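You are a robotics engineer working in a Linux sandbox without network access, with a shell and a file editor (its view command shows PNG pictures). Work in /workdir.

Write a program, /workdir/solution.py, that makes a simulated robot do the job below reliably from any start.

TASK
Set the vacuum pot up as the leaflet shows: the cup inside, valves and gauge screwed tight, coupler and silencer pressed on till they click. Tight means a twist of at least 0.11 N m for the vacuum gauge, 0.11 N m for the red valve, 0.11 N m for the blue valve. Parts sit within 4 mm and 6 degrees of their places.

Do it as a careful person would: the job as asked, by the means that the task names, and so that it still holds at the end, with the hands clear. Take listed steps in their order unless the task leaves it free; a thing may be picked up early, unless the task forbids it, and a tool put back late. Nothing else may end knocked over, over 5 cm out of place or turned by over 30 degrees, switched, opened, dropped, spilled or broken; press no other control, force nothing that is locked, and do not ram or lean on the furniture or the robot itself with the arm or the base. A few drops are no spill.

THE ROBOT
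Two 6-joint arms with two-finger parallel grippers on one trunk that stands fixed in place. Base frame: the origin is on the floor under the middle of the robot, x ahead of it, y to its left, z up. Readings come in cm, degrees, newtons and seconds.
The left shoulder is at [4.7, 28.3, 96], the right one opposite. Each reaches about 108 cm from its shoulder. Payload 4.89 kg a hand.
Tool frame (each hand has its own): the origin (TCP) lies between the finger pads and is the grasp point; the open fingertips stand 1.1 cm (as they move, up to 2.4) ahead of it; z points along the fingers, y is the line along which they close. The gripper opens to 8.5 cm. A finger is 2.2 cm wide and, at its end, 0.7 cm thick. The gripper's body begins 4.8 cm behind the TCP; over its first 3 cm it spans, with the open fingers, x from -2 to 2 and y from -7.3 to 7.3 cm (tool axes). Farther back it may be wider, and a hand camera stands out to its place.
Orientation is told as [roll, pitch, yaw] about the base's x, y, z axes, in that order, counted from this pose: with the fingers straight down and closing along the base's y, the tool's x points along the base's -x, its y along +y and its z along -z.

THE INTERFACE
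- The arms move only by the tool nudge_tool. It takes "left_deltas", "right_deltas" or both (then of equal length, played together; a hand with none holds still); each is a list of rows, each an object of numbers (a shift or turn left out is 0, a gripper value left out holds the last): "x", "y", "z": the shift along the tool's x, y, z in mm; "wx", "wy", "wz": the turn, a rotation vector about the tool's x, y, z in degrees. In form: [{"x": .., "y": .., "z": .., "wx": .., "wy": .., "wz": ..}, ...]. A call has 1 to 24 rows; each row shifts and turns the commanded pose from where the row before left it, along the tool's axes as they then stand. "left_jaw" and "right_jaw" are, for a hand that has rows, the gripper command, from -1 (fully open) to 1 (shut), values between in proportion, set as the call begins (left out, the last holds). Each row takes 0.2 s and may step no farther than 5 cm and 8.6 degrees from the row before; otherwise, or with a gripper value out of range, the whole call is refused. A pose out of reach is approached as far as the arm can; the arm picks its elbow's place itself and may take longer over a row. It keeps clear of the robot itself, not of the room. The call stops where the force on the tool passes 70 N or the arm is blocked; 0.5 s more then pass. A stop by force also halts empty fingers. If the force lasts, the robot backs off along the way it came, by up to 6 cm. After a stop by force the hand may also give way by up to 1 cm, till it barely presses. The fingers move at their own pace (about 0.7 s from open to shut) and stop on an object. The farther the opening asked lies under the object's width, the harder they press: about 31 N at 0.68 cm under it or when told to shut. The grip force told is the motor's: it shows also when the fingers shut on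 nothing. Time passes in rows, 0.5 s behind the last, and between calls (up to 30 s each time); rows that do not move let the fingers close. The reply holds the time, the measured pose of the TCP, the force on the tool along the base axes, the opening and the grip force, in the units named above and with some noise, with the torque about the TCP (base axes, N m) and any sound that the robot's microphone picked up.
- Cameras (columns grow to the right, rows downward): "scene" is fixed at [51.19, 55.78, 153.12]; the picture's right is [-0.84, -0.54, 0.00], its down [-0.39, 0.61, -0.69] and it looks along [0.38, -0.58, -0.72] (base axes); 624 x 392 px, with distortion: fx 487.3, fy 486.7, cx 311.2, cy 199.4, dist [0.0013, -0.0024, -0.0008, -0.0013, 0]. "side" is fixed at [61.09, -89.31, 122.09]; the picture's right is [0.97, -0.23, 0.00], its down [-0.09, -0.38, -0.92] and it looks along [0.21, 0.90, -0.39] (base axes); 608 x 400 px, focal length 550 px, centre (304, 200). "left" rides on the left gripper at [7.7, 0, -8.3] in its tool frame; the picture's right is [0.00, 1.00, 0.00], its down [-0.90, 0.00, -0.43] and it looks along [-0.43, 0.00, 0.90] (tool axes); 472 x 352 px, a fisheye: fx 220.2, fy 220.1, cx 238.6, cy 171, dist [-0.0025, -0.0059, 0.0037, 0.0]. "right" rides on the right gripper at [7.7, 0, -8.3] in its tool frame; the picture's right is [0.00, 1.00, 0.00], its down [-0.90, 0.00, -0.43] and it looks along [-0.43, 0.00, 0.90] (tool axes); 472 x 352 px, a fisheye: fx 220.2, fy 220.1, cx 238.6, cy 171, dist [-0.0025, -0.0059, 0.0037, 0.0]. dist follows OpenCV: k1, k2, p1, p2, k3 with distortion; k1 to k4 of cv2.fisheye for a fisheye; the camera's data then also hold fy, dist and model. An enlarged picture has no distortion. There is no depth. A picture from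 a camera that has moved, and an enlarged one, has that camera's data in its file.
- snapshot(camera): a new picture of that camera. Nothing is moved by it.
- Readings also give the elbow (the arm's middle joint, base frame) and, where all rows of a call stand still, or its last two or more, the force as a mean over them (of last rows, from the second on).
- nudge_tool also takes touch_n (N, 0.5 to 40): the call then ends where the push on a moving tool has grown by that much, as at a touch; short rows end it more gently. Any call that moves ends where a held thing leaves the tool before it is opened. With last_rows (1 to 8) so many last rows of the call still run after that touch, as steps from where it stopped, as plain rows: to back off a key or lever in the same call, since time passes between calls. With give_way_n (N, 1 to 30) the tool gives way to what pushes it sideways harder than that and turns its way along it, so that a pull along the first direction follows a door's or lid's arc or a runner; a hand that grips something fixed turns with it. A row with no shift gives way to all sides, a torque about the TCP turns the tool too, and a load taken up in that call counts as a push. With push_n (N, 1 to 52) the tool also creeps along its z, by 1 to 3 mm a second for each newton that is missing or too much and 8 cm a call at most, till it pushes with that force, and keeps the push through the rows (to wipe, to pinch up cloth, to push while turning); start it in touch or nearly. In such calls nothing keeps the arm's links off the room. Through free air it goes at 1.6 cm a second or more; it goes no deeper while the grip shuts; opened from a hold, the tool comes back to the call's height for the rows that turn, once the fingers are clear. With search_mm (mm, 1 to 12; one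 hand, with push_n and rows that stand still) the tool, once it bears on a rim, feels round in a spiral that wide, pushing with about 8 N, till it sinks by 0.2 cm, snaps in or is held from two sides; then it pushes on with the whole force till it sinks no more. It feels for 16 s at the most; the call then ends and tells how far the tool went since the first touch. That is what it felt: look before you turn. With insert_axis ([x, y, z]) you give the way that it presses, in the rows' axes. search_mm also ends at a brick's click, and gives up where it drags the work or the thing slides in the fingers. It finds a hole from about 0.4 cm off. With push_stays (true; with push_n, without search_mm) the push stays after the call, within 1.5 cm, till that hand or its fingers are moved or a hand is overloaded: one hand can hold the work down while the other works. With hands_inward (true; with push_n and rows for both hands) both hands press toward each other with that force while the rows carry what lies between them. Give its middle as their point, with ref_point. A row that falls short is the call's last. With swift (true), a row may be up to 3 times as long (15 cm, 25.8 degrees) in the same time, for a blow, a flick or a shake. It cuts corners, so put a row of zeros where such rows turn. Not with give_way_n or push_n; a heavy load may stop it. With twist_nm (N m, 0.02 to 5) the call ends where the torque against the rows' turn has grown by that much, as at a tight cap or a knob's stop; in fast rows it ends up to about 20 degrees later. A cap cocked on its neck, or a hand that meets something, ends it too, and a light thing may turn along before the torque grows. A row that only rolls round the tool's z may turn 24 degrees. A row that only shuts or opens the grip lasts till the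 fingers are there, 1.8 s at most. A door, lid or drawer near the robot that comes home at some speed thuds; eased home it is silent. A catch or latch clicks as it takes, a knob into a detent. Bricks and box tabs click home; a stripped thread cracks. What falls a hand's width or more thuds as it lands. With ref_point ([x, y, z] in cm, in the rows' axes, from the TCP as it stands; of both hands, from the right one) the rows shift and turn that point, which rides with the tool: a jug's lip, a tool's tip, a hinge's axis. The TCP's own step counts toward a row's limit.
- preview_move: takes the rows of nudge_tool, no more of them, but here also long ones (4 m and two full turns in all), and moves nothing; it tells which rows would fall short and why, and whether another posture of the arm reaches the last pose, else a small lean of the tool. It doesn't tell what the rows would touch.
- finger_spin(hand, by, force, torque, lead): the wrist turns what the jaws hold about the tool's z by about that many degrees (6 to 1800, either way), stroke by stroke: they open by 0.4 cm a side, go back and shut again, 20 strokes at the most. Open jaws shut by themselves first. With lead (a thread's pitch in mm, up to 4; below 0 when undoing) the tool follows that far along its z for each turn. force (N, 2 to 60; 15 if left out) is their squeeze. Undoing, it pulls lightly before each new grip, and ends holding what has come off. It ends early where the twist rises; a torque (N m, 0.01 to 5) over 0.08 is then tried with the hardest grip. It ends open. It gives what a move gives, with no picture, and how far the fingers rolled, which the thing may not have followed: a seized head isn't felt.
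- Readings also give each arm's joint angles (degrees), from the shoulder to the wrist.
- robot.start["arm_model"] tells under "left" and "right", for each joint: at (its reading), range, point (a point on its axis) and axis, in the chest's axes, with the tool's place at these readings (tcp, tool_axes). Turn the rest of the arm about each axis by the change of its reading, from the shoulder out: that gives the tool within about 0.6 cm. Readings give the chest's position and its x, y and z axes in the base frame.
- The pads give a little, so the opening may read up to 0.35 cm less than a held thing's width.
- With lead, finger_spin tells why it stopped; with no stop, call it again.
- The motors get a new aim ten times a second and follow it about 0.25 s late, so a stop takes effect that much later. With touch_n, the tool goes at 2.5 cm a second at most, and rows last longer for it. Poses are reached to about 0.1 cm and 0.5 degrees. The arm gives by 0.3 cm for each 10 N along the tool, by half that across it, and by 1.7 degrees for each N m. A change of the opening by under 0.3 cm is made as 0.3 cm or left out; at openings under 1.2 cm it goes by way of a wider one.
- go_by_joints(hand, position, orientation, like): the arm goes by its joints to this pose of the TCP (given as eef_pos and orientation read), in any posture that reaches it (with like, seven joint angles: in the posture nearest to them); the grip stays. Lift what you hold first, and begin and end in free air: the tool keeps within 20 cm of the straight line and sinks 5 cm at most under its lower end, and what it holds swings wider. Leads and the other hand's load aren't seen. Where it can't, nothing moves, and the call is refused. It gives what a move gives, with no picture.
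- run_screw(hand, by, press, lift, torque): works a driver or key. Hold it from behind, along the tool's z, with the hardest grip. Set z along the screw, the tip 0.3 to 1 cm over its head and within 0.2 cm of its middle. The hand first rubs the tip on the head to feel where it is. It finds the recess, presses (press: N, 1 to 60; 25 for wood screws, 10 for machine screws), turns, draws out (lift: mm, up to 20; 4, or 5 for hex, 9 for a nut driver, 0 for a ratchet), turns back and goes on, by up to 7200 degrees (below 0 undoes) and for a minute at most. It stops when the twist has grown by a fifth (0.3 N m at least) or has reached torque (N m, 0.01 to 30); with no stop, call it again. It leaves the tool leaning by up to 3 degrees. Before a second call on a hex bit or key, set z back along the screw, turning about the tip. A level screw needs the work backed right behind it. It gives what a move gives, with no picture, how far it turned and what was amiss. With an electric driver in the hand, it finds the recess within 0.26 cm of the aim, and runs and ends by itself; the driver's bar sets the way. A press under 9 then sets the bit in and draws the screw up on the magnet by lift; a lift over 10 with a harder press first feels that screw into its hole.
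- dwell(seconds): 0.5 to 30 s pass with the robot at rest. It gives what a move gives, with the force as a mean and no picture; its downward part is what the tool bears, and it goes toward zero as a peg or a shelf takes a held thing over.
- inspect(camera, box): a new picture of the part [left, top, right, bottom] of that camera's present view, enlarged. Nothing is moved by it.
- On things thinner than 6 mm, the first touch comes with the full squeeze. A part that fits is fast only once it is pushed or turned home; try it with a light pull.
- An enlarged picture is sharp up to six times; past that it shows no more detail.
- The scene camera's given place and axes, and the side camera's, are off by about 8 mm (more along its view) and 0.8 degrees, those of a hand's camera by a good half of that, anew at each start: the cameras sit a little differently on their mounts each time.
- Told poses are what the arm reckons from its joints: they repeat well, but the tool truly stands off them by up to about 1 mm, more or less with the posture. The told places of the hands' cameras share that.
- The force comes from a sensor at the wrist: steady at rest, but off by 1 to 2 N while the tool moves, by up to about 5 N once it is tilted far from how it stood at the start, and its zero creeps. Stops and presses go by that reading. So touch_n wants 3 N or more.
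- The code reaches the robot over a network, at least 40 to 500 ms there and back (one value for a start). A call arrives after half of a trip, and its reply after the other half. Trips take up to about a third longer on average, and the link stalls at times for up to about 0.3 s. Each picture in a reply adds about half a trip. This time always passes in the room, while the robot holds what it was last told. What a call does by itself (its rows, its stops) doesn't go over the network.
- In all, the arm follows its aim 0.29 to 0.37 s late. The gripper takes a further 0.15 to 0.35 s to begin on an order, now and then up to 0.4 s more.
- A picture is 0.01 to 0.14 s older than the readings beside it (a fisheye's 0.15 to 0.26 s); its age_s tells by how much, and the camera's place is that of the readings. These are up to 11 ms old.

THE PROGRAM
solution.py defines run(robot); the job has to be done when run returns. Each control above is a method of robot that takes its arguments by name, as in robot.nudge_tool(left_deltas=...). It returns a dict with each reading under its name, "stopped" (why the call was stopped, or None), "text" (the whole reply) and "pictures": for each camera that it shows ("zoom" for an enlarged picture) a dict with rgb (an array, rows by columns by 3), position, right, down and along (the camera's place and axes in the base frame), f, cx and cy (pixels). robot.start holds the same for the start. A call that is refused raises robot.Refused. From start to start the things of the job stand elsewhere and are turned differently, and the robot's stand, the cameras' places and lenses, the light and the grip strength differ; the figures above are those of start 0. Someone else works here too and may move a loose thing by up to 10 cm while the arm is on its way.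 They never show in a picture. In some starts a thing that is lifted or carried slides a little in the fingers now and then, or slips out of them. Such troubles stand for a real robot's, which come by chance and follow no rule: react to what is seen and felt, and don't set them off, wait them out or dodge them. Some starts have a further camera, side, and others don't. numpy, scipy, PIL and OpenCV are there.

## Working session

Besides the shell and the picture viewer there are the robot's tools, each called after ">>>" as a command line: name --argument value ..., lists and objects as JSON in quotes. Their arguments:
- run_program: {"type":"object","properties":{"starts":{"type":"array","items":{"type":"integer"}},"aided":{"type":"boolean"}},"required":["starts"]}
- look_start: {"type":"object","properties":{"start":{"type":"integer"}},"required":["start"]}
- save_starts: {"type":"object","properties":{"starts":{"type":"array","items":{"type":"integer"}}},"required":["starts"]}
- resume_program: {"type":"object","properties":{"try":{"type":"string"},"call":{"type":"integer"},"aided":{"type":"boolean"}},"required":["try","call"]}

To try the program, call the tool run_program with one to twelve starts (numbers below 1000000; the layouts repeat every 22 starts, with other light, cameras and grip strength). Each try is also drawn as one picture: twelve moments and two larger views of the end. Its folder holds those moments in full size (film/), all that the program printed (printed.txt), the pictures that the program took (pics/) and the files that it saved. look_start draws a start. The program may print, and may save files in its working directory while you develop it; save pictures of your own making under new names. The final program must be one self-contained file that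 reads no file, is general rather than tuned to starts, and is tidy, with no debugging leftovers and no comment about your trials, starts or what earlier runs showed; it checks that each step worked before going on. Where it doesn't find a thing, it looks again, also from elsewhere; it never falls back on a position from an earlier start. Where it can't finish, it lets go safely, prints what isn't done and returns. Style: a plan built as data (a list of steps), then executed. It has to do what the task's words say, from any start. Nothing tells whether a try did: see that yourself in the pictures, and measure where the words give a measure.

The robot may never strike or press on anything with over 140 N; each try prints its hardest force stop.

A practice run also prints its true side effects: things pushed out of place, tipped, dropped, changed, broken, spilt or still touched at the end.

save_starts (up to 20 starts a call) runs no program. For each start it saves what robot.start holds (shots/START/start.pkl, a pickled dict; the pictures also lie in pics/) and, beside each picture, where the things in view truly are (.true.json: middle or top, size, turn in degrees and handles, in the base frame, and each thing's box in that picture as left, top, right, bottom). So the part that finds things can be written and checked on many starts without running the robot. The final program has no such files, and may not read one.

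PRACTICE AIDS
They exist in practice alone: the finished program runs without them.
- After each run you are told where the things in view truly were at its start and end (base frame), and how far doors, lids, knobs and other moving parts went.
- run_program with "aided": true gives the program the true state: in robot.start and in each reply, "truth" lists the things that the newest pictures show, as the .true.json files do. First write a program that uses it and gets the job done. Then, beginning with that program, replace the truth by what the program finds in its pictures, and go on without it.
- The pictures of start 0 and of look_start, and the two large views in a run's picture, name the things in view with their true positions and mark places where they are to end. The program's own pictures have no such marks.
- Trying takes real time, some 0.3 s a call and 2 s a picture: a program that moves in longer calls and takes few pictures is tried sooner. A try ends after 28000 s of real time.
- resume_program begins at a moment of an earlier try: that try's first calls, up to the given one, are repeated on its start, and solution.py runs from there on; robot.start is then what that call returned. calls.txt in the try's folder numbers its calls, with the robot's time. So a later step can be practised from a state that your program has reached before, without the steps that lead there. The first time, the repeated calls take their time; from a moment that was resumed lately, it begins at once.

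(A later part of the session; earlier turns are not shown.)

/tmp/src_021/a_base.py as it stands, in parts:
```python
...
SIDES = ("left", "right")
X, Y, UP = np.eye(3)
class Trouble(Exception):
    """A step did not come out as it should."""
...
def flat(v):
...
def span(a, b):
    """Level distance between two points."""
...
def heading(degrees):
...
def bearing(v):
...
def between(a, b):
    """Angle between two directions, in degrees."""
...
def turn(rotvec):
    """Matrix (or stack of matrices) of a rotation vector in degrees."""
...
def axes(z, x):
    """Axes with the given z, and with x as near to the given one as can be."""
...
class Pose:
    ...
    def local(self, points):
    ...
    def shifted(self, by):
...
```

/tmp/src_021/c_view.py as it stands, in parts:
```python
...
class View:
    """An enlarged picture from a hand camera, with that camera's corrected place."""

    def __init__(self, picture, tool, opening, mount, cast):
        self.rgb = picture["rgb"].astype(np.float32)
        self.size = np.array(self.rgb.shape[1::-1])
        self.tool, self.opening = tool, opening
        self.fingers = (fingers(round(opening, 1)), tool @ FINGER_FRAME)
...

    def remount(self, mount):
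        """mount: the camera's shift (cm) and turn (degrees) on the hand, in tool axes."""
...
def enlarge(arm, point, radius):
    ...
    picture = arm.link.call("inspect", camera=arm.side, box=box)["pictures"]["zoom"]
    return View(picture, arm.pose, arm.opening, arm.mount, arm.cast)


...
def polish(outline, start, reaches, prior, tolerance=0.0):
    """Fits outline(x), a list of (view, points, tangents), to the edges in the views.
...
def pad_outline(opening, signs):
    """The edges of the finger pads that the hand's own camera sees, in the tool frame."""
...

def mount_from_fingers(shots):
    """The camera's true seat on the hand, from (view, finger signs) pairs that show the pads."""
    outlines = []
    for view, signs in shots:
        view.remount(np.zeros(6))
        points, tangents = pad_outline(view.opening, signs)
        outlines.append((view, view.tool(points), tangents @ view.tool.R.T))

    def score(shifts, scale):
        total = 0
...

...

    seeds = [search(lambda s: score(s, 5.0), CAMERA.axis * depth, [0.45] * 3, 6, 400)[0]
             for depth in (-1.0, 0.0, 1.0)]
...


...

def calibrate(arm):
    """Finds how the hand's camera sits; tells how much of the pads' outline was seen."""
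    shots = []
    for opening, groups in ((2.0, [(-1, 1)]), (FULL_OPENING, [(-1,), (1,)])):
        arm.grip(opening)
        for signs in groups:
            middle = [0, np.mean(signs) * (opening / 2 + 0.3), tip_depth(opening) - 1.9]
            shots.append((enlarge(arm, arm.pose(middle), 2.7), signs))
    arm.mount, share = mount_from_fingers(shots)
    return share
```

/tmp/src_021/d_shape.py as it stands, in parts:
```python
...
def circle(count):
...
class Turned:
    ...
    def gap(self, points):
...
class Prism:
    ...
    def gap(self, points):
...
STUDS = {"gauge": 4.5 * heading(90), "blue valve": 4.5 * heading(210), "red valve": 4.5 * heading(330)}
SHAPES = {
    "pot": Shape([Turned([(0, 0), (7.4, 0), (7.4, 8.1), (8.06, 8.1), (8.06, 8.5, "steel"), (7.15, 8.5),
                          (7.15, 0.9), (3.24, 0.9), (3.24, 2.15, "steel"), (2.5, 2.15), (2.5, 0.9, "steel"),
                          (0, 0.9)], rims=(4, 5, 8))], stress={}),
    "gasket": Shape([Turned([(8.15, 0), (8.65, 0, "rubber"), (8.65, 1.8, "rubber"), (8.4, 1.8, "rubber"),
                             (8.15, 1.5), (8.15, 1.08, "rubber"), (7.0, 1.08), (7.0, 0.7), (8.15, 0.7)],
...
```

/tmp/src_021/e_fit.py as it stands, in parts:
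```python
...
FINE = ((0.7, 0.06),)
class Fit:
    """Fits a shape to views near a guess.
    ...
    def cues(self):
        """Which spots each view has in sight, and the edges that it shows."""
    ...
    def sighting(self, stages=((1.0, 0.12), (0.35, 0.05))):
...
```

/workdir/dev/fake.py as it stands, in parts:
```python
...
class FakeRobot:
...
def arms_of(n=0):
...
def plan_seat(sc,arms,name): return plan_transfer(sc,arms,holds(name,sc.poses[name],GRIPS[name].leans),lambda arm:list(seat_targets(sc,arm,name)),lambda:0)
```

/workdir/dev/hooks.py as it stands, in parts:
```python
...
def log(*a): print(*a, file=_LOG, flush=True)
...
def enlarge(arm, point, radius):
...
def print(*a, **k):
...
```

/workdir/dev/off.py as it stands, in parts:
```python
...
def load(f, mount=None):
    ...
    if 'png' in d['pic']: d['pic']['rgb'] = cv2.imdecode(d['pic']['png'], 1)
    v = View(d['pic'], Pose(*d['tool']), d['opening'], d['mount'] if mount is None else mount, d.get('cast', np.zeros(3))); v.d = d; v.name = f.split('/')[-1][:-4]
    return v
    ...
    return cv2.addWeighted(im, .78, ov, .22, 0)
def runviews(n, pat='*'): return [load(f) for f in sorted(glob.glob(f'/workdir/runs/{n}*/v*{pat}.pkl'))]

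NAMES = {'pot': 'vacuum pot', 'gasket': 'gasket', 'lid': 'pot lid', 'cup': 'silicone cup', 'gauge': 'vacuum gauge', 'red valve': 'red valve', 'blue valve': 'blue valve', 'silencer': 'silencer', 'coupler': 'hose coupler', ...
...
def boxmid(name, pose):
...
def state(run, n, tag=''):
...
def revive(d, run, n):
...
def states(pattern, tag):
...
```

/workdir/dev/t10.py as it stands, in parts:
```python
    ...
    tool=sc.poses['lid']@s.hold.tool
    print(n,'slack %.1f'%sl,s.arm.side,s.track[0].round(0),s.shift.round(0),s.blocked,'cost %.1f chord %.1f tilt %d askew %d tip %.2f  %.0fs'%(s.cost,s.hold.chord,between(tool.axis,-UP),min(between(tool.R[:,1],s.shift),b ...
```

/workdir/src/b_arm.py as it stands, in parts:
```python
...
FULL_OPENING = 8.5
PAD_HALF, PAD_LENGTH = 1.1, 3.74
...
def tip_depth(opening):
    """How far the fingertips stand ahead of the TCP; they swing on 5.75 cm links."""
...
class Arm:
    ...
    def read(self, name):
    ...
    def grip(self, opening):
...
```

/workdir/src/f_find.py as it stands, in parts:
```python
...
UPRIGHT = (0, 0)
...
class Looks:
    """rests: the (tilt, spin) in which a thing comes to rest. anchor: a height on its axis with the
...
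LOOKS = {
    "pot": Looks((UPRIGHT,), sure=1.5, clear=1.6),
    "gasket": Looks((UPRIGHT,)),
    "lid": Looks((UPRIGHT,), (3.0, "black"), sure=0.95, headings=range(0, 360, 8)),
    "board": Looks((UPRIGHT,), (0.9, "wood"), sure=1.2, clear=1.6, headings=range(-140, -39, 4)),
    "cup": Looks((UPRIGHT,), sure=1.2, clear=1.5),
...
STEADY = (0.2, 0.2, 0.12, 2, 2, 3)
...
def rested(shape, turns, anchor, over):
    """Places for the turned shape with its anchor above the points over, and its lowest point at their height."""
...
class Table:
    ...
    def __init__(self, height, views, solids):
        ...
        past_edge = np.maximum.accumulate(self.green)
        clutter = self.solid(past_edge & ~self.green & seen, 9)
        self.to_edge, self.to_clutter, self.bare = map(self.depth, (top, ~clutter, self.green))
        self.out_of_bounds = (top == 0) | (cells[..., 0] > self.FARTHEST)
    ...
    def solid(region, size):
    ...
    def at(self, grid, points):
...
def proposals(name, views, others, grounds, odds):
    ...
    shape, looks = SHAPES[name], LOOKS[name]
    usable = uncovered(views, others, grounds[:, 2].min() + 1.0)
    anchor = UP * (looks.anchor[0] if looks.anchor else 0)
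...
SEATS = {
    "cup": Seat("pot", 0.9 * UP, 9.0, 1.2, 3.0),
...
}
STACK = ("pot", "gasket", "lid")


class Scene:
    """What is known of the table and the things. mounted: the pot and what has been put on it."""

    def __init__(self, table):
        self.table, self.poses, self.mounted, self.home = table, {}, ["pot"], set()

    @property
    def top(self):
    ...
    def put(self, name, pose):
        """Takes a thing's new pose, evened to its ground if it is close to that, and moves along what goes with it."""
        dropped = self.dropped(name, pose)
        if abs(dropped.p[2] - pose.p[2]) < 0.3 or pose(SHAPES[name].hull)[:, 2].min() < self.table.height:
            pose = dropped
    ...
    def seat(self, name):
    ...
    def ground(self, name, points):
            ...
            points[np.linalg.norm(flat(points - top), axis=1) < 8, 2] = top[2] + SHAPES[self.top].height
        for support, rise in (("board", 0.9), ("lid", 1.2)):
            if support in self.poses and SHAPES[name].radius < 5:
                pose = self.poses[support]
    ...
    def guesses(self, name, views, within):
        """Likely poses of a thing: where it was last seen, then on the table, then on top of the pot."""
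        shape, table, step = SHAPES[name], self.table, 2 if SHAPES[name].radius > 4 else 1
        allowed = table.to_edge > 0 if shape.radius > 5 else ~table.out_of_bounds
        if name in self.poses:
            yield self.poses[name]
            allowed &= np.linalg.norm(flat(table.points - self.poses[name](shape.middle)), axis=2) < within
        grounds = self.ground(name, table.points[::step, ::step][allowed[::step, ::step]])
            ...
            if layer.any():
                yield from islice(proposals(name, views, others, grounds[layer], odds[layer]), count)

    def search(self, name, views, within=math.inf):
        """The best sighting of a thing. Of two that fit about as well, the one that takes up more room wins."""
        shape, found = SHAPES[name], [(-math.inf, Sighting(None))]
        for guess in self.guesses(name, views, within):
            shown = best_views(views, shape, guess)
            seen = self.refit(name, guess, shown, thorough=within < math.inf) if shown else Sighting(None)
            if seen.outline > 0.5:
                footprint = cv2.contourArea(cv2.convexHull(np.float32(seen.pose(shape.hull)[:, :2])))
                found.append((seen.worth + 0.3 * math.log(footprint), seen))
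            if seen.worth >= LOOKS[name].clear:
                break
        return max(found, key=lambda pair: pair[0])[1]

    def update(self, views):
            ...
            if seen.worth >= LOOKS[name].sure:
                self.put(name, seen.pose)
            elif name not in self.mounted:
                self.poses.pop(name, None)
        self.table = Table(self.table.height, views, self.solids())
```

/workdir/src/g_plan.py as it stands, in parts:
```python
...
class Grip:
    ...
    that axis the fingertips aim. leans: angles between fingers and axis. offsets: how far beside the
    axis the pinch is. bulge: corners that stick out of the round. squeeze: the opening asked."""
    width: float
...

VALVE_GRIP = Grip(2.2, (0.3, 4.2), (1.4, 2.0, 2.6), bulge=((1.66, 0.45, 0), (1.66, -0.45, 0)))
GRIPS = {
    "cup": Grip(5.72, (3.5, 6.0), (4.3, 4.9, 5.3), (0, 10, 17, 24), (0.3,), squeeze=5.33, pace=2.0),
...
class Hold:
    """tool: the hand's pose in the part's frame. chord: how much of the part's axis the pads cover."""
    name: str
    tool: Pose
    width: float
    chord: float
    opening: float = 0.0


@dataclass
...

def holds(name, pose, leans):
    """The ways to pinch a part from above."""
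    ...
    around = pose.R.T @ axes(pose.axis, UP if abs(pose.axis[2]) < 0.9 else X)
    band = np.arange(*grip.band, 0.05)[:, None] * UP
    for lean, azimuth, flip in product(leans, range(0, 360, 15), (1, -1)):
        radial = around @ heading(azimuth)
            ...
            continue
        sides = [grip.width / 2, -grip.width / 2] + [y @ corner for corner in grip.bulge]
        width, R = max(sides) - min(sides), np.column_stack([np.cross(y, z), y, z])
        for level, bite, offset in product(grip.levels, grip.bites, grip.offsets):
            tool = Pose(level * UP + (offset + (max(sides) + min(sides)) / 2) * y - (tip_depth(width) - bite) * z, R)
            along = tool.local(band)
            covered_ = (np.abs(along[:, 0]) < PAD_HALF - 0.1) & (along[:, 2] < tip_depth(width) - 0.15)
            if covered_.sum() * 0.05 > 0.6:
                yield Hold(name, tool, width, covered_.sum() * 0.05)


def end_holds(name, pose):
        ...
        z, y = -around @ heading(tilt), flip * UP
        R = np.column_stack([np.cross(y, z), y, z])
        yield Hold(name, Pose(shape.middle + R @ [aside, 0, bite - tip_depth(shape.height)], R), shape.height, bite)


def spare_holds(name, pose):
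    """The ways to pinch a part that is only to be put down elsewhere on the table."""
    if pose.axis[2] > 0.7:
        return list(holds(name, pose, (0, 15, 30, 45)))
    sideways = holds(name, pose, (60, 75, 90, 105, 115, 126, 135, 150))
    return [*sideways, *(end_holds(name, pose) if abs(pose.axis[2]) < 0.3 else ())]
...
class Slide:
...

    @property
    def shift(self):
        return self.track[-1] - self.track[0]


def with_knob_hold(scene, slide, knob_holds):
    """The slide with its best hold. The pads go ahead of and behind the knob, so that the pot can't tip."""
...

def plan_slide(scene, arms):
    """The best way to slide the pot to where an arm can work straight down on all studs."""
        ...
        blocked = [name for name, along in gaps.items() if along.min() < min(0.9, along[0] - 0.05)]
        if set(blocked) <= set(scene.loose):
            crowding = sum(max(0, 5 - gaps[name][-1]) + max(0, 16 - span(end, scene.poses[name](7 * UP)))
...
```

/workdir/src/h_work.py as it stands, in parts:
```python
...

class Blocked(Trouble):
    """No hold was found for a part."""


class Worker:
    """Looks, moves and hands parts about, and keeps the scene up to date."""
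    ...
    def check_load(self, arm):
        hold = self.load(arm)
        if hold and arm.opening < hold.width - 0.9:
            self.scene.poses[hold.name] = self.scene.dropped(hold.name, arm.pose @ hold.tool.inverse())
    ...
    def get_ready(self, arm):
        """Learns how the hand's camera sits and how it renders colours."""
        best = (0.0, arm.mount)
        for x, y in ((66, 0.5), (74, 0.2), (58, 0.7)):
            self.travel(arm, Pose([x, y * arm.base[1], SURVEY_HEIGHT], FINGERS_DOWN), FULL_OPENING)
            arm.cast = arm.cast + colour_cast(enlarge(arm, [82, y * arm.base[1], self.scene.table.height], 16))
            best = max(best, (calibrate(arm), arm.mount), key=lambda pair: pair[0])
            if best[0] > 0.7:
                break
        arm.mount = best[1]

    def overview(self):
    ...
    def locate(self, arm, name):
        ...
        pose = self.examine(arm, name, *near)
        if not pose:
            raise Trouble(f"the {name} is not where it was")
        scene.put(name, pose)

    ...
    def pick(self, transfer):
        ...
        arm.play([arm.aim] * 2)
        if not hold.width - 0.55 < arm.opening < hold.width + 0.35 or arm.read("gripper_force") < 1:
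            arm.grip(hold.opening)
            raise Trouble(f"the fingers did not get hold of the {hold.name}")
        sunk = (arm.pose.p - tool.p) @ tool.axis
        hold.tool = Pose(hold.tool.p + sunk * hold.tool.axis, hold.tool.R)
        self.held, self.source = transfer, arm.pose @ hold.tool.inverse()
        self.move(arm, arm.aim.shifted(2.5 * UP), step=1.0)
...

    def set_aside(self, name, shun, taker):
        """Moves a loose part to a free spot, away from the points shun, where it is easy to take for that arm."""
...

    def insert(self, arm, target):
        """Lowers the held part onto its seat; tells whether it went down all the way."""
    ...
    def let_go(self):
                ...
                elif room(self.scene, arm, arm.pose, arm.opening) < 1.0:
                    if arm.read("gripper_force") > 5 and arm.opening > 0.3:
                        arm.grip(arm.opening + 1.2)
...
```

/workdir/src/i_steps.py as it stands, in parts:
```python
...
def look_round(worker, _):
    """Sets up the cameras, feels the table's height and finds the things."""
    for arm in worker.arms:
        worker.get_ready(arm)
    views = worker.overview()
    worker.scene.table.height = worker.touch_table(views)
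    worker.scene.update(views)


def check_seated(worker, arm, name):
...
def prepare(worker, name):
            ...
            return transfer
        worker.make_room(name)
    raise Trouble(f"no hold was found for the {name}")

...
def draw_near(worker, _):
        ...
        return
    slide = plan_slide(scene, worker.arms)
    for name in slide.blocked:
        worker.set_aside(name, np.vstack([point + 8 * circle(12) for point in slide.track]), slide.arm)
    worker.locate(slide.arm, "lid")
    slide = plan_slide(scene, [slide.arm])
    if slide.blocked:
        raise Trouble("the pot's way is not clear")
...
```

```bash
cd /workdir; cp -r src /tmp/src_023; cat > /tmp/ed.py <<'E'
import sys
def sub(f, a, b, n=1):
    p='/workdir/src/'+f; s=open(p).read()
    assert s.count(a)>=1, (f,a)
    assert n==0 or s.count(a)==n, (f,a,s.count(a))
    open(p,'w').write(s.replace(a,b))
E
cp /tmp/ed.py dev/ed.py; cd dev; cat > x.py <<'E'
from ed import sub
# lever coverage
sub('g_plan.py','''bulge=((1.66, 0.45, 0), (1.66, -0.45, 0)))''','''
                  bulge=tuple(product([1.66], (-0.45, 0.45), np.linspace(0.9, 3.8, 9))))''')
sub('g_plan.py','(1.4, 2.0, 2.6), \n','(1.4, 2.0, 2.6),\n')
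sub('g_plan.py','bulge: corners that stick out of the round.','bulge: points that stick out of the round.')
sub('g_plan.py','''chord: how much of the part's axis the pads cover."""
    name: str
    tool: Pose
    width: float
    chord: float
''','''chord: how much of the part's axis the pads cover.
    bulge: how much of the width comes from what sticks out, signed along the tool's y."""
    name: str
    tool: Pose
    width: float
    chord: float
    bulge: float = 0.0
''')
sub('g_plan.py','''        sides = [grip.width / 2, -grip.width / 2] + [y @ corner for corner in grip.bulge]
        width, R = max(sides) - min(sides), np.column_stack([np.cross(y, z), y, z])
        for level, bite, offset in product(grip.levels, grip.bites, grip.offsets):
            tool = Pose(level * UP + (offset + (max(sides) + min(sides)) / 2) * y - (tip_depth(width) - bite) * z, R)
            along = tool.local(band)
            covered_ = (np.abs(along[:, 0]) < PAD_HALF - 0.1) & (along[:, 2] < tip_depth(width) - 0.15)
            if covered_.sum() * 0.05 > 0.6:
                yield Hold(name, tool, width, covered_.sum() * 0.05)
''','''        R = np.column_stack([np.cross(y, z), y, z])
        for level, bite, offset in product(grip.levels, grip.bites, grip.offsets):
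            tips = Pose(level * UP + offset * y + bite * z, R)
            chord = 0.05 * len(between_pads(tips.local(band), -0.12))
            if chord > 0.6:
                sides = [grip.width / 2, -grip.width / 2, *between_pads(tips.local(points), 0.2)[:, 1]]
                width, bulge = max(sides) - min(sides), max(sides) + min(sides)
                yield Hold(name, tips.shifted(bulge / 2 * y - tip_depth(width) * z), width, chord, bulge)
''')
sub('g_plan.py','''    band = np.arange(*grip.band, 0.05)[:, None] * UP
''','''    band, points = np.arange(*grip.band, 0.05)[:, None] * UP, np.reshape(grip.bulge, (-1, 3))
''')
sub('g_plan.py','''def holds(name, pose, leans):''','''def between_pads(points, margin):
    """Of points given in the tool's axes from the fingertips: those that the pads cover."""
    return points[(np.abs(points[:, 0]) < PAD_HALF + margin) & (points[:, 2] < margin)]


def holds(name, pose, leans):''')
sub('h_work.py','''        if not hold.width - 0.55 < arm.opening < hold.width + 0.35 or arm.read("gripper_force") < 1:
            arm.grip(hold.opening)
            raise Trouble(f"the fingers did not get hold of the {hold.name}")
        sunk = (arm.pose.p - tool.p) @ tool.axis
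        hold.tool = Pose(hold.tool.p + sunk * hold.tool.axis, hold.tool.R)
''','''        missed = np.clip(hold.width - arm.opening - 0.1, 0, abs(hold.bulge))
        if not -0.55 < arm.opening - hold.width + missed < 0.35 or not arm.gripping:
            arm.grip(hold.opening)
            raise Trouble(f"the fingers did not get hold of the {hold.name}")
        hold.width -= missed
        hold.tool @= Pose([0, -np.sign(hold.bulge) * missed / 2, (arm.pose.p - tool.p) @ tool.axis])
''')
# load check
sub('b_arm.py','''    @property
    def twist(self):''','''    @property
    def gripping(self):
        return self.read("gripper_force") > 2 and self.opening > 0.3

    @property
    def twist(self):''')
sub('h_work.py','if hold and arm.opening < hold.width - 0.9:','if hold and (arm.opening < hold.width - 0.9 or not arm.gripping):')
sub('h_work.py','if arm.read("gripper_force") > 5 and arm.opening > 0.3:','if arm.gripping:')
sub('h_work.py','''        hold = self.load(arm)
        if hold and (arm.opening''','''        hold = self.load(arm)
        if hold and (arm.opening''')
# finding
sub('f_find.py','grounds[:, 2].min() + 1.0)','grounds[:, 2].min() + 1.5)')
sub('f_find.py','''        clutter = self.solid(past_edge & ~self.green & seen, 9)
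''','''        unknown = ~seen & ~known & past_edge.any(1)[:, None]
        clutter = self.solid(past_edge & ~self.green & seen | unknown, 9)
''')
sub('f_find.py','''STACK = ("pot", "gasket", "lid")
''','''STACK = ("pot", "gasket", "lid")
KIT_RADIUS = 47.0
''')
sub('f_find.py','''    """What is known of the table and the things. mounted: the pot and what has been put on it."""
''','''    """What is known of the table and the things. mounted: the pot and what has been put on it.
    centre: the point that the kit lies round. doubts: the sightings that a close look did not bear out."""
''')
sub('f_find.py','''{}, ["pot"], set()
''','''{}, ["pot"], set()
        self.centre, self.doubts = None, []
''')
sub('f_find.py','''        dropped = self.dropped(name, pose)
''','''        if between(pose.axis, UP) < 2:
            R, middle = axes(UP, pose.R[:, 0]), SHAPES[name].middle
            pose = Pose(pose(middle) - middle, R)
        dropped = self.dropped(name, pose)
''')
sub('f_find.py','''        for support, rise in (("board", 0.9), ("lid", 1.2)):
''','''        if name == "cup" and "pot" in self.poses:
            points[np.linalg.norm(flat(points - self.poses["pot"].p), axis=1) < 7, 2] = self.level(name)
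        for support, rise in (("board", 0.9), ("lid", 1.2)):
''')
sub('f_find.py','''        """Likely poses of a thing: where it was last seen, then on the table, then on top of the pot."""
''','''        """Likely poses of a thing: where it was last seen, then on the table, on top of the pot and on its seat."""
''')
sub('f_find.py','''        if name in self.poses:
            yield self.poses[name]
''','''        if self.centre is not None:
            allowed &= np.linalg.norm(flat(table.points - self.centre), axis=2) < KIT_RADIUS
        if name in self.poses:
            yield self.poses[name]
''')
sub('f_find.py','''odds[layer]), count)

''','''odds[layer]), count)
        if within == math.inf and name in SEATS and not shape.keyed and SEATS[name].on in self.mounted:
            yield Pose(self.seat(name))

    def doubt(self, name, pose):
        """What speaks against a sighting: that it is far out, or that a close look there has failed."""
        far_out = 0 if self.centre is None else max(0, span(pose.p, self.centre) - 0.75 * KIT_RADIUS)
        return 0.02 * far_out + 0.3 * sum(other == name and span(pose.p, p) < 2 for other, p in self.doubts)

''')
sub('f_find.py','''                found.append((seen.worth + 0.3 * math.log(footprint), seen))
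            if seen.worth >= LOOKS[name].clear:
                break
''','''                worth = seen.worth - self.doubt(name, seen.pose)
                found.append((worth + 0.3 * math.log(footprint), seen))
                if worth >= LOOKS[name].clear:
                    break
''')
sub('f_find.py','''                self.put(name, seen.pose)
            elif''','''                self.put(name, seen.pose)
                if name == "pot" and self.centre is None:
                    self.centre = seen.pose.p - 8 * X
            elif''')
sub('h_work.py','''        if not pose:
            raise Trouble(f"the {name} is not where it was")''','''        if not pose:
            scene.doubts.append((name, scene.poses[name].p))
            raise Trouble(f"the {name} is not where it was")''')
E
python x.py; grep -n "self.poses\[name\] = earlier" -B8 -A12 ../src/f_find.py | head -5; cat t11.py
```

```text
335-        self.table = Table(self.table.height, views, [])
336-        earlier = {name: self.poses.pop(name) for name in list(self.poses) if name not in self.mounted}
337-        for name in LOOKS:
338-            if name in self.mounted and name != self.top:
339-                continue
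from off import *
for d in states(sys.argv[1],'update'):
    sc=d['scene']; t0=time.time()
    pot=sc.poses['pot']
    for k in list(sc.poses):
        if k not in sc.mounted: del sc.poses[k]
    if sc.mounted==['pot']: sc.poses={}
    sc.update(d['V']); row=[]
    for name in LOOKS:
        if name in sc.mounted and name!=sc.top: continue
        t=d['truth'].get(NAMES[name])
        if name not in sc.poses: row.append(f'{name} MISSING'); continue
        e=np.linalg.norm(boxmid(name,sc.poses[name])-t['centre']); dt=between(sc.poses[name].axis,UP)-t['tilt']
        if e>.4 or abs(dt)>12: row.append(f'{name} err {e:.1f} dt {dt:.0f} (tilt {t["tilt"]})')
    print(d['id'],sc.mounted[-1],row,'%.0fs'%(time.time()-t0),flush=True)
```

```bash
cd /workdir/dev; cat > x.py <<'E'
from ed import sub
import re
s=open('/workdir/src/h_work.py').read()
a=s.index('    def set_aside('); b=s.index('    def insert(')
new='''    def plan_aside(self, name, shun, taker, arms):
        """A transfer to a free spot, away from the points shun, where the part is easy to take for the arm taker."""
        targets = list(spare_targets(self.scene, name, shun, taker))
        return plan_transfer(self.scene, arms, spare_holds(name, self.scene.poses[name]), lambda _: targets, self.whim)

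    def set_aside(self, name, shun, taker):
        """Moves a loose part to a free spot; tells whether there was a hold for that."""
        transfer = self.plan_aside(name, shun, taker, self.arms)
        if transfer:
            self.locate(transfer.arm, name)
            transfer = self.plan_aside(name, shun, taker, self.arms)
        if transfer:
            self.pick(transfer)
            self.set_down(transfer.arm, transfer.target)
        return bool(transfer)

    def make_room(self, name, shun, taker):
        """Sets a part aside, or else a neighbour that is in the way of taking it; tells whether that could be done."""
        def hinders(other):
            pose = poses.pop(other)
            transfer = self.plan_aside(name, shun, taker, self.arms)
            poses[other] = pose
            return bool(transfer)

        poses = self.scene.poses
        if self.set_aside(name, shun, taker):
            return True
        away = {other: span(poses[other].p, poses[name].p) - SHAPES[other].radius for other in self.scene.loose}
        near = sorted((other for other in away if other != name and away[other] < 14), key=away.get)
        culprits = list(filter(hinders, near)) or [other for other in near if away[other] < 6]
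        return any(self.set_aside(other, np.vstack([shun, poses[name].p + 6 * circle(12)]), taker) for other in culprits)

'''
s=s[:a]+new+s[b:]
s=s.replace('''class Blocked(Trouble):
    """No hold was found for a part."""


''','')
open('/workdir/src/h_work.py','w').write(s)
sub('i_steps.py','''        worker.make_room(name)
''','''        if not worker.make_room(name, scene.poses[name](SHAPES[name].hull), worker.nearest(scene.seat(name))):
            break
''')
sub('i_steps.py','''    slide = plan_slide(scene, worker.arms)
    for name in slide.blocked:
        worker.set_aside(name, np.vstack([point + 8 * circle(12) for point in slide.track]), slide.arm)
    worker.locate(slide.arm, "lid")
    slide = plan_slide(scene, [slide.arm])
''','''    movable = scene.loose
    for _ in range(6):
        slide = plan_slide(scene, worker.arms, movable)
        swept = np.vstack([point + 8 * circle(12) for point in slide.track])
        if not slide.blocked:
            break
        if not worker.make_room(slide.blocked[0], swept, slide.arm):
            movable.remove(slide.blocked[0])
    worker.locate(slide.arm, "lid")
    slide = plan_slide(scene, [slide.arm], movable)
''')
sub('g_plan.py','def plan_slide(scene, arms):','def plan_slide(scene, arms, movable):')
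sub('g_plan.py','set(blocked) <= set(scene.loose)','set(blocked) <= set(movable)')
E
python x.py; export OMP_NUM_THREADS=1; (python dry.py -v 023_start13 > /tmp/d1.txt 2>&1 &  python dry.py -v 023_start12 > /tmp/d2.txt 2>&1; wait); cat /tmp/d1.txt /tmp/d2.txt | grep -v way
```

```text
      cupR0.8 tilt 17/17 [75. 20. 74.] [92. -2. 75.]
      gasL1.9 tilt 12/12 [95. 27. 74.] [92. -2. 82.]
      lidR2.4 tilt 12/12 [ 93. -22.  74.] [92. -2. 83.]
      gauL1.1(aside) tilt 0/0 [76.  0. 75.] [77. 34. 74.]
      bluL2.9(aside) tilt 30/30 [86.  7. 75.] [93. 34. 75.]
   Trouble with the pot within reach: the fingers did not get hold of the lid's knob.
      redR0.9 tilt 34/55 [ 79. -26.  75.] [87. 17. 85.]
      bluL1.0 tilt 14/74 [93. 34. 75.] [80. 15. 85.]
      gauL0.0 tilt 0/0 [77. 34. 74.] [82. 22. 85.]
      couR1.7 tilt 25/64 [84. -7. 75.] [87. 17. 89.]
      silL2.7 tilt 23/74 [74. 11. 75.] [80. 15. 89.]
      cupL0.8 tilt 10/10 [71. 23. 74.] [91.  5. 75.]
      gasL1.6 tilt 0/0 [86. 27. 74.] [91.  5. 82.]
      lidR2.4 tilt 24/24 [ 92. -22.  74.] [91.  5. 83.]
      redL2.0 tilt 28/65 [66. -7. 75.] [90. 26. 85.]
      bluR0.7 tilt 25/65 [84. -7. 75.] [85. 21. 85.]
      gauL0.0 tilt 0/0 [72. 14. 74.] [82. 28. 85.]
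      couL1.7 tilt 25/64 [77.  2. 75.] [90. 26. 89.]
      silR2.4 tilt 13/84 [ 76. -24.  75.] [85. 21. 89.]
```

```bash
cd /workdir/dev; export OMP_NUM_THREADS=1; cat > t14.py <<'E'
"""How often is a part, moved by up to 10 cm, left with no hold?"""
from fake import *
rng=np.random.default_rng(int(sys.argv[1])); arms=arms_of(9)
files=sorted(glob.glob('/workdir/runs/02[13]_start*/s*_plan.pkl'))
class R:
    start=FakeRobot(9).start
W=Worker(R())
t0=time.time()
while time.time()-t0<float(sys.argv[2]):
    f=files[rng.integers(len(files))]; run=f.split('/')[-2]; n=int(f.split('/')[-1][1:4])
    d=state(run,n,'plan'); sc=d['scene']; name=d['name']; sc.centre=None; W.scene=sc
    if name not in sc.loose or SEATS[name].on not in sc.mounted: continue
    if name in STUDS and max(stud_slack(sc,a) for a in arms)<STUD_SLACK: continue
    p=sc.poses[name]; m=p(SHAPES[name].middle)
    for _ in range(50):
        Rz=turn(UP*rng.uniform(-60,60)); q=Pose(m+Rz@(p.p-m)+heading(rng.uniform(0,360))*rng.uniform(4,10),Rz@p.R)
        q=Pose(rested(SHAPES[name],q.R,SHAPES[name].middle,flat(q(SHAPES[name].middle))+UP*sc.table.height),q.R)
        pts=q(np.vstack([SHAPES[name].hull,SHAPES[name].spots]))
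        if gap(pts,sc.solids(name)).min()>0.2 and sc.table.at(sc.table.to_edge,pts).min()>1 and span(q.p,sc.poses['pot'].p)>8: break
    else: continue
    sc.poses[name]=q; res='direct'
    if not plan_seat(sc,arms,name):
        did=[]
        def sa(o,shun,taker):
            T=W.plan_aside(o,shun,taker,W.arms)
            if T: did.append(o)
            return bool(T)
        W.set_aside=sa
        W.make_room(name,q(SHAPES[name].hull),W.nearest(sc.seat(name)))
        res='DEAD' if not did else 'aside' if did==[name] else 'neighbour'
    mid=q(SHAPES[name].middle)
    print(res,run,n,name,mid[:2].round(1),'t%d b%d'%(between(q.axis,UP),bearing(q.axis)),'pot',(mid-sc.poses['pot'].p)[:2].round(1),'%.1f'%span(mid,sc.poses['pot'].p),'board %.1f'%gap(pts,[(SHAPES['board'],sc.poses['board'])]).min(),flush=True)
    if res=='DEAD': pickle.dump((run,n,name,q.p,q.R),open(f'/tmp/dead_{run}_{n}_{name[:3]}.pkl','wb'))
E
nohup python t14.py 1 1500 > /tmp/t14_1.txt 2>&1 &
cat > t15.py <<'E'
from off import *
import re
def adjust(scene, groups, pads, mounts):
    """groups: per arm list of views; pads: per arm outlines"""
    allv=[v for g in groups for v in g]
    things=[]
    for name in THINGS:
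        if name in scene.poses:
            pose=scene.poses[name]
            things.append((pose,Fit(SHAPES[name],pose,allv,scene.solids(name),STEADY).cues()[1]))
    def outline(x):
        for g,p,m in zip(groups,pads,x[:12].reshape(2,6)):
            for v in g+[q[0] for q in p]: v.remount(m)
        out=[q for p in pads for q in p]*REP
        for (pose,edges),(dx,dy,spin) in zip(things,x[12:].reshape(-1,3)):
            there=Pose(pose.p+[dx,dy,0],turn(UP*spin)@pose.R)
            out+=[(v,there(P),T@there.R.T) for v,P,T in edges]
        return out
    x,share=polish(outline,np.r_[np.ravel(mounts),np.zeros(3*len(things))],(6,4,3,2),lambda x:0.2*x)
    return x[:12].reshape(2,6),share
THINGS=sys.argv[2].split(','); REP=int(sys.argv[3])
E0=[];E1=[]
for run in sorted(glob.glob('/workdir/runs/'+sys.argv[1])):
    r=run.split('/')[-1]; d=next(states(r,'update')); sc=d['scene']; t0=time.time()
    for k in list(sc.poses): sc.poses[k]=sc.dropped(k,Pose(sc.poses[k].p,axes(UP,sc.poses[k].R[:,0]))) if k in THINGS else sc.poses[k]
    vs=[load(f) for f in sorted(glob.glob(run+'/v0[01]*.pkl'))]
    groups=[[v for v in d['V'] if v.d['side']==s] for s in SIDES]; mounts=[g[0].d['mount'] for g in groups]
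    pads=[]
    for s in SIDES:
        sh=[v for v in vs if v.d['side']==s and v.d['radius']==2.7][:3]
        pads.append([(v,v.tool(P),T@v.tool.R.T) for v,sg in zip(sh,[(-1,1),(-1,),(1,)]) for P,T in [pad_outline(v.opening,sg)]])
    new,share=adjust(sc,groups,pads,mounts); t1=time.time()-t0
    errs={s:[] for s in SIDES}
    for f in sorted(glob.glob(run+'/s*_examine*.pkl')):
        if not re.search('examine(lid|gas|cup|gau)',f): continue
        e=pickle.load(open(f,'rb')); side=pickle.load(open(f'{run}/{e["views"][0]}.pkl','rb'))['side']
        if len(errs[side])>=4 or not e['truth']: continue
        e=revive(e,r,int(f.split('/')[-1][1:4])); name=e['name']; t=e['truth'][NAMES[name]]; row=[]
        if np.linalg.norm(boxmid(name,e['found'])-t['centre'])>.8: continue
        for m in (mounts,new):
            for v in e['V']: v.remount(m[SIDES.index(side)])
            s=Fit(SHAPES[name],e['found'],e['V'],e['scene'].solids(name),(.3,.3,.3,3,3,3)).sighting(FINE)
            row.append(np.r_[boxmid(name,s.pose)-t['centre'],s.outline])
        errs[side].append(row)
    print(r,'%.2f %.0fs'%(share,t1),*[f'| {np.mean(e,0)[0].round(2)} -> {np.mean(e,0)[1].round(2)}' for e in errs.values() if e],flush=True)
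    for e in errs.values():
        if e: E0.append(np.mean(e,0)[0]); E1.append(np.mean(e,0)[1])
print('rms',np.sqrt(np.mean(np.square(E0),0)),np.sqrt(np.mean(np.square(E1),0)))
E
python t15.py '023_start1[1256]' pot,gasket,board 3
```

```text
023_start11 0.96 4s | [0.04 0.05 0.2  0.86] -> [0.01 0.07 0.09 0.86] | [-0.01  0.05  0.22  0.88] -> [-0.03  0.07  0.1   0.83]
023_start12 0.92 6s | [-0.05  0.02 -0.04  0.79] -> [-0.06  0.   -0.01  0.82] | [-0.08  0.02 -0.04  0.79] -> [-0.07  0.03 -0.01  0.8 ]
023_start15 0.90 3s | [-0.1  -0.02  0.07  0.85] -> [-0.11 -0.01  0.02  0.84] | [0.01 0.08 0.33 0.74] -> [-0.04  0.02  0.12  0.69]
023_start16 0.91 2s | [ 0.07  0.08 -0.07  0.69] -> [ 0.05  0.03 -0.15  0.65] | [ 0.01 -0.04  0.14  0.79] -> [0.02 0.01 0.06 0.68]
rms [0.056 0.052 0.171 0.802] [0.058 0.038 0.086 0.775]
```

```bash
cd /workdir/dev; export OMP_NUM_THREADS=1; timeout 560 python t15.py '02[13]_start*' pot,gasket,board,cup 6; cut -d' ' -f1 /tmp/t14_1.txt | sort | uniq -c
```

```text
021_start1 0.92 3s | [-0.04 -0.   -0.01  0.8 ] -> [-0.05 -0.   -0.04  0.79] | [ 0.08 -0.03  0.18  0.83] -> [ 0.05 -0.01  0.03  0.8 ]
021_start2 0.89 3s | [0.1  0.08 0.27 0.74] -> [-0.02  0.04  0.05  0.79] | [ 0.01 -0.02  0.11  0.82] -> [ 0.   -0.02  0.09  0.82]
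021_start3 0.83 3s | [-0.12 -0.13  0.05  0.74] -> [-0.08 -0.04 -0.01  0.81] | [-0.01 -0.05  0.03  0.84] -> [-0.01 -0.04  0.03  0.84]
021_start4 0.93 3s | [-0.11  0.03 -0.    0.79] -> [-0.11  0.02  0.04  0.83] | [ 0.03 -0.01  0.15  0.77] -> [0.01 0.03 0.06 0.86]
021_start5 0.91 4s | [-0.04  0.02  0.07  0.84] -> [-0.05  0.01  0.06  0.83] | [ 0.02 -0.09  0.08  0.78] -> [-0.   -0.07  0.01  0.76]
021_start6 0.90 3s | [-0.04  0.01  0.16  0.92] -> [-0.05  0.02  0.05  0.91] | [-0.03  0.03  0.04  0.81] -> [-0.02  0.02  0.1   0.84]
021_start7 0.94 4s | [0.01 0.02 0.07 0.81] -> [0.01 0.02 0.06 0.81] | [-0.02  0.02  0.07  0.82] -> [-0.02  0.02  0.07  0.82]
021_start8 0.92 4s | [-0.04  0.07  0.1   0.85] -> [-0.06  0.07  0.06  0.85] | [-0.02  0.02  0.18  0.83] -> [-0.04  0.04  0.07  0.78]
023_start10 0.95 5s | [-0.09  0.03 -0.07  0.79] -> [-0.09  0.02 -0.03  0.79] | [ 0.02 -0.06 -0.04  0.85] -> [ 0.01 -0.05 -0.07  0.83]
023_start11 0.96 3s | [0.04 0.05 0.2  0.86] -> [0.02 0.06 0.13 0.86] | [-0.01  0.05  0.22  0.88] -> [-0.02  0.06  0.15  0.85]
023_start12 0.90 4s | [-0.05  0.02 -0.04  0.79] -> [-0.05  0.01 -0.02  0.81] | [-0.08  0.02 -0.04  0.79] -> [-0.07  0.05 -0.01  0.79]
023_start13 0.93 4s | [-0.07  0.01  0.14  0.87] -> [-0.08  0.04  0.07  0.86] | [-0.    0.02  0.14  0.83] -> [-0.    0.03  0.12  0.83]
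023_start14 0.96 4s | [-0.08  0.04  0.09  0.86] -> [-0.08  0.04  0.08  0.86]
023_start15 0.89 3s | [-0.1  -0.02  0.07  0.85] -> [-0.1  -0.01  0.05  0.84] | [0.01 0.08 0.33 0.74] -> [-0.03  0.03  0.16  0.7 ]
023_start16 0.91 6s | [ 0.07  0.08 -0.07  0.69] -> [ 0.06  0.08 -0.12  0.67] | [ 0.01 -0.04  0.14  0.79] -> [0.03 0.01 0.09 0.69]
023_start9 0.96 3s | [-0.06  0.03 -0.01  0.81] -> [-0.06  0.02  0.04  0.83] | [-0.08  0.06  0.06  0.87] -> [-0.09  0.06  0.    0.85]
rms [0.059 0.049 0.13  0.817] [0.055 0.04  0.075 0.815]
      8 aside
     17 direct
```

```bash
cd /workdir/dev; cat > x.py <<'E'
from ed import sub
sub('c_view.py','''    def __init__(self, picture, tool, opening, mount, cast):
        self.rgb''','''    def __init__(self, picture, side, tool, opening, mount, cast):
        self.rgb''')
sub('c_view.py','self.tool, self.opening = tool, opening','self.side, self.tool, self.opening = side, tool, opening')
sub('c_view.py','View(picture, arm.pose,','View(picture, arm.side, arm.pose,')
sub('c_view.py','''def mount_from_fingers(shots):
    """The camera's true seat on the hand, from (view, finger signs) pairs that show the pads."""
    outlines = []
    for view, signs in shots:
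        view.remount(np.zeros(6))
        points, tangents = pad_outline(view.opening, signs)
        outlines.append((view, view.tool(points), tangents @ view.tool.R.T))

    def score''','''def mount_from_pads(outlines):
    """The camera's true seat on the hand, and the share of the pads' outlines that fits it."""
    def score''')
sub('c_view.py','''    seeds = [search(''','''    outline(np.zeros(6))
    seeds = [search(''')
s=open('/workdir/src/c_view.py').read()
a=s.index('def calibrate(arm):')
s=s[:a]+'''def calibrate(arm):
    """From pictures of the pads: the camera's mount, the share of their outlines that fits, and these outlines."""
    outlines = []
    for opening, groups in ((2.0, [(-1, 1)]), (FULL_OPENING, [(-1,), (1,)])):
        arm.grip(opening)
        for signs in groups:
            view = enlarge(arm, arm.pose([0, np.mean(signs) * (opening / 2 + 0.3), tip_depth(opening) - 1.9]), 2.7)
            points, tangents = pad_outline(view.opening, signs)
            outlines.append((view, view.tool(points), tangents @ view.tool.R.T))
    return *mount_from_pads(outlines), outlines
'''
open('/workdir/src/c_view.py','w').write(s)
sub('h_work.py','''        """Learns how the hand's camera sits and how it renders colours."""
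        best = (0.0, arm.mount)
''','''        """Learns how the hand's camera sits and how it renders colours. Gives the pads' outlines that it used."""
        found = []
''')
sub('h_work.py','''            best = max(best, (calibrate(arm), arm.mount), key=lambda pair: pair[0])
            if best[0] > 0.7:
                break
        arm.mount = best[1]
''','''            found.append(calibrate(arm))
            arm.mount, share, pads = max(found, key=lambda calibration: calibration[1])
            if share > 0.7:
                break
        return pads

    def adjust_mounts(self, views, pads):
        """Betters the cameras' mounts, so that the pads and the big things on the table fit all views at once."""
        def outline(x):
            for view in views + [view for view, _, _ in pads]:
                view.remount(x[:12].reshape(2, 6)[SIDES.index(view.side)])
            outlines = 6 * pads
            for (pose, edges), (dx, dy, spin) in zip(things, x[12:].reshape(-1, 3)):
                there = Pose([pose.p[0] + dx, pose.p[1] + dy, scene.table.height], turn(UP * spin) @ pose.R)
                outlines += [(view, there(points), tangents @ there.R.T) for view, points, tangents in edges]
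            return outlines

        scene = self.scene
        things = [(pose, Fit(SHAPES[name], pose, views, scene.solids(name), STEADY).cues()[1])
                  for name, pose in scene.poses.items()
                  if name in ("pot", "gasket", "board", "cup") and pose.p[2] < scene.table.height + 0.6]
        start = np.r_[self.arms[0].mount, self.arms[1].mount, np.zeros(3 * len(things))]
        x = polish(outline, start, (6, 4, 3, 2), lambda x: 0.2 * x)[0]
        self.arms[0].mount, self.arms[1].mount = x[:6], x[6:12]
''')
sub('i_steps.py','''    for arm in worker.arms:
        worker.get_ready(arm)
    views''','''    pads = [outline for arm in worker.arms for outline in worker.get_ready(arm)]
    views''')
sub('i_steps.py','''    worker.scene.update(views)
''','''    worker.scene.update(views)
    worker.adjust_mounts(views, pads)
''')
E
python x.py; sed -i "s/View(d\['pic'\], Pose/View(d['pic'], d['side'], Pose/" off.py
sed -i "s/^_wrap(globals(), 'calibrate'.*/_wrap(globals(), 'calibrate', lambda r, t, arm: log('CALIB', arm.side, f'{r[1]:.2f}', r[0], arm.cast, f'{t:.0f}s'))\n_wrap(Worker, 'adjust_mounts', lambda r, t, w, *a: log('ADJUST', *[a.mount for a in w.arms], f'{t:.0f}s'))/" hooks.py
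export OMP_NUM_THREADS=1; timeout 500 python t11.py '023_start1[46]' ; timeout 100 python t11.py 023_start9 | head -1; cut -d' ' -f1 /tmp/t14_1.txt | sort | uniq -c
```

```text
023_start14:42 pot [] 46s
023_start14:87 pot [] 44s
023_start14:137 pot [] 28s
023_start14:156 pot [] 41s
023_start9:42 pot [] 41s
     14 aside
     29 directTraceback (most recent call last):
  File "/workdir/dev/t11.py", line 8, in <module>
    sc.update(d['V']); row=[]
    ~~~~~~~~~^^^^^^^^
  File "<string>", line 1191, in update
  File "<string>", line 1169, in search
  File "<string>", line 1159, in guesses
  File "<string>", line 1094, in seat
KeyError: 'pot'
Traceback (most recent call last):
  File "/workdir/dev/t11.py", line 15, in <module>
    print(d['id'],sc.mounted[-1],row,'%.0fs'%(time.time()-t0),flush=True)
    ~~~~~^^^^^^^^^^^^^^^^^^^^^^^^^^^^^^^^^^^^^^^^^^^^^^^^^^^^^^^^^^^^^^^^
BrokenPipeError: [Errno 32] Broken pipe
Exception ignored on flushing sys.stdout:
BrokenPipeError: [Errno 32] Broken pipe
```

```bash
cd /workdir/dev; export OMP_NUM_THREADS=1; grep 'SEARCH pot' ../runs/023_start1[46]/log.txt | cut -c1-150; grep -h 'SEARCH pot' ../runs/02[13]*/log.txt | awk '{print $(NF-1)}' | tr '\n' ' '; ls ../runs/023_start14 | grep update
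```

```text
../runs/023_start14/log.txt:SEARCH pot [90.33 -0.64 78.17] t0 ERR [-0.07 -0.04 -0.03] dt0 0.93+0.97 2s
../runs/023_start14/log.txt:SEARCH pot [90.28 -0.66 78.19] t0 ERR [-0.12 -0.06 -0.01] dt0 0.92+0.91 1s
../runs/023_start14/log.txt:SEARCH pot [90.31 -0.63 78.15] t0 ERR [-0.09 -0.03 -0.05] dt0 0.88+0.82 1s
../runs/023_start14/log.txt:SEARCH pot [90.3  -0.62 78.2 ] t0 ERR [-0.1  -0.02 -0.  ] dt0 0.83+0.82 1s
../runs/023_start14/log.txt:SEARCH pot [90.29 -0.64 78.18] t0 ERR [-0.11 -0.04 -0.02] dt0 0.76+0.81 9s
../runs/023_start14/log.txt:SEARCH pot [90.33 -0.59 78.15] t0 ERR [-0.07  0.01 -0.05] dt0 0.88+0.80 1s
../runs/023_start14/log.txt:SEARCH pot [90.3  -0.64 78.2 ] t0 ERR [-0.1  -0.04  0.  ] dt0 0.82+0.82 1s
../runs/023_start14/log.txt:SEARCH pot [90.28 -0.66 78.19] t0 ERR [-0.12 -0.06 -0.01] dt0 0.76+0.82 7s
../runs/023_start14/log.txt:SEARCH pot [90.32 -0.58 78.16] t0 ERR [-0.08  0.02 -0.04] dt0 0.88+0.81 1s
../runs/023_start14/log.txt:SEARCH pot [90.31 -0.62 78.2 ] t0 ERR [-0.09 -0.02 -0.  ] dt0 0.83+0.84 1s
../runs/023_start14/log.txt:SEARCH pot [90.31 -0.64 78.18] t0 ERR [-0.09 -0.04 -0.02] dt0 0.77+0.82 8s
../runs/023_start14/log.txt:SEARCH pot [90.34 -0.59 78.16] t0 ERR [-0.06  0.01 -0.04] dt0 0.88+0.81 1s
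../runs/023_start14/log.txt:SEARCH pot [90.29 -0.62 78.2 ] t0 ERR [-0.11 -0.02  0.  ] dt0 0.83+0.82 1s
../runs/023_start14/log.txt:SEARCH pot [90.31 -0.66 78.19] t0 ERR [-0.09 -0.06 -0.01] dt0 0.77+0.81 9s
../runs/023_start14/log.txt:SEARCH pot [90.33 -0.61 78.17] t0 ERR [-0.07 -0.01 -0.03] dt0 0.87+0.83 1s
../runs/023_start14/log.txt:SEARCH pot [90.29 -0.62 78.19] t0 ERR [-0.11 -0.02 -0.01] dt0 0.83+0.82 1s
../runs/023_start14/log.txt:SEARCH pot [90.28 -0.65 78.2 ] t0 ERR [-0.12 -0.05 -0.  ] dt0 0.76+0.82 9s
../runs/023_start14/log.txt:SEARCH pot [90.33 -0.6  78.16] t0 ERR [-0.07 -0.   -0.04] dt0 0.88+0.81 1s
../runs/023_start16/log.txt:SEARCH pot [84.78 -1.88 78.17] t1 ERR [ 0.08  0.02 -0.03] dt1 0.97+0.94 3s
0.93+0.66 0.98+1.00 0.95+0.89 0.95+0.96 0.97+0.78 0.97+0.97 0.97+0.83 0.97+0.83 0.93+0.99 0.95+0.82 0.98+0.88 0.91+0.98 0.97+0.94 0.96+0.98 0.93+0.97 0.92+0.91 0.88+0.82 0.83+0.82 0.76+0.81 0.88+0.80 0.82+0.82 0.76+0.82 0.88+0.81 0.83+0.84 0.77+0.82 0.88+0.81 0.83+0.82 0.77+0.81 0.87+0.83 0.83+0.82 0.76+0.82 0.88+0.81 0.95+0.69 0.97+0.94 0.97+0.88 s042_update.pkl
s087_update.pkl
s137_update.pkl
s156_update.pkl
s175_update.pkl
s194_update.pkl
s213_update.pkl
s232_update.pkl
s251_update.pkl
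s270_update.pkl
s289_update.pkl
s308_update.pkl
s327_update.pkl
s346_update.pkl
s365_update.pkl
s384_update.pkl
s403_update.pkl
s422_update.pkl
```

```bash
cd /workdir/dev; cat > x.py <<'E'
from ed import sub
sub('f_find.py','''        if within == math.inf and name in SEATS and not shape.keyed and SEATS[name].on in self.mounted:
''','''        if within == math.inf and name in SEATS and SEATS[name].on in set(self.mounted) & set(self.poses):
''')
sub('f_find.py','Looks((UPRIGHT,), sure=1.5, clear=1.6)','Looks((UPRIGHT,), sure=1.4, clear=1.6)')
E
python x.py; cd ..; grep -h -c '' /dev/null; for r in runs/019* runs/02[13]*; do echo $r $(grep -h 'left the tool' $r/log.txt | grep '^  \[' | awk '{print $1}' | tr '\n' ' ') '|' $(grep -c 'INHAND True' $r/log.txt) '|' $(grep -h 'has moved' $r/log.txt | grep ^TROUBLE | awk '{print $3}'); done; grep -h 'INHAND True' runs/019*/log.txt runs/02[13]*/log.txt | cut -c1-200;  cut -d' ' -f1 /tmp/t14_1.txt | sort | uniq -c; grep 'DEAD\|neigh' /tmp/t14_1.txt
```

```text
0
runs/019_start0 | 0 |
runs/019_start1 [239] [419] | 0 |
runs/019_start4 [181] [218] | 0 | gauge
runs/019_start5 | 0 | cup
runs/021_start1 | 1 | lid
runs/021_start2 | 0 |
runs/021_start3 [89] | 0 |
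runs/021_start4 | 2 | gasket lid lid lid lid lid
runs/021_start5 [381] | 1 |
runs/021_start6 [153] | 0 |
runs/021_start7 | 0 |
runs/021_start8 [172] [398] [795] | 1 |
runs/023_start10 | 0 |
runs/023_start11 | 1 |
runs/023_start12 | 0 |
runs/023_start13 | 0 |
runs/023_start14 [62] [112] | 0 |
runs/023_start15 | 0 | coupler
runs/023_start16 | 2 | gauge
runs/023_start9 | 0 |
INHAND True before gauge [ 84.49 -31.26  90.18] t0 ERR [0.19 0.04 0.08] dt-7 | after gauge [ 84.34 -31.28  90.4 ] t4 ERR [0.04 0.02 0.3 ] dt-3 v315
INHAND True before red valve [ 79.22 -10.38  76.84] t90 ERR [-0.18 -0.08  0.34] dt11 | after red valve [ 79.49 -10.18  76.55] t86 ERR [0.09 0.12 0.05] dt7 v458
INHAND True before red valve [ 79.1  -10.44  76.97] t90 ERR [ 0.1   0.06 -0.03] dt24 | after red valve [ 79.07 -10.4   76.97] t67 ERR [ 0.07  0.1  -0.03] dt1 v635
INHAND True before lid [97.17  3.41 87.19] t0 ERR [ 0.07 -0.09  0.59] dt0 | after lid [97.19  3.41 86.68] t0 ERR [ 0.09 -0.09  0.08] dt0 v120
INHAND True before blue valve [90.32 33.83 90.  ] t0 ERR [ 0.02  0.13 -0.1 ] dt-1 | after blue valve [90.35 33.91 90.02] t6 ERR [ 0.05  0.21 -0.08] dt5 v348
INHAND True before gauge [85.58 24.51 90.1 ] t0 ERR [-0.12  0.11 -0.  ] dt0 | after gauge [85.69 24.47 90.29] t0 ERR [-0.01  0.07  0.19] dt0 v345
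INHAND True before gauge [ 72.99 -30.01  78.49] t90 ERR [ 0.39 -0.21  0.29] dt0 | after gauge [ 72.48 -29.79  78.32] t91 ERR [-0.12  0.01  0.12] dt1 v377
INHAND True before gauge [81.95 -1.35 90.08] t0 ERR [0.05 0.05 0.28] dt-2 | after gauge [81.98 -1.37 89.51] t3 ERR [ 0.08  0.03 -0.29] dt1 v402
     14 aside
     32 direct
```

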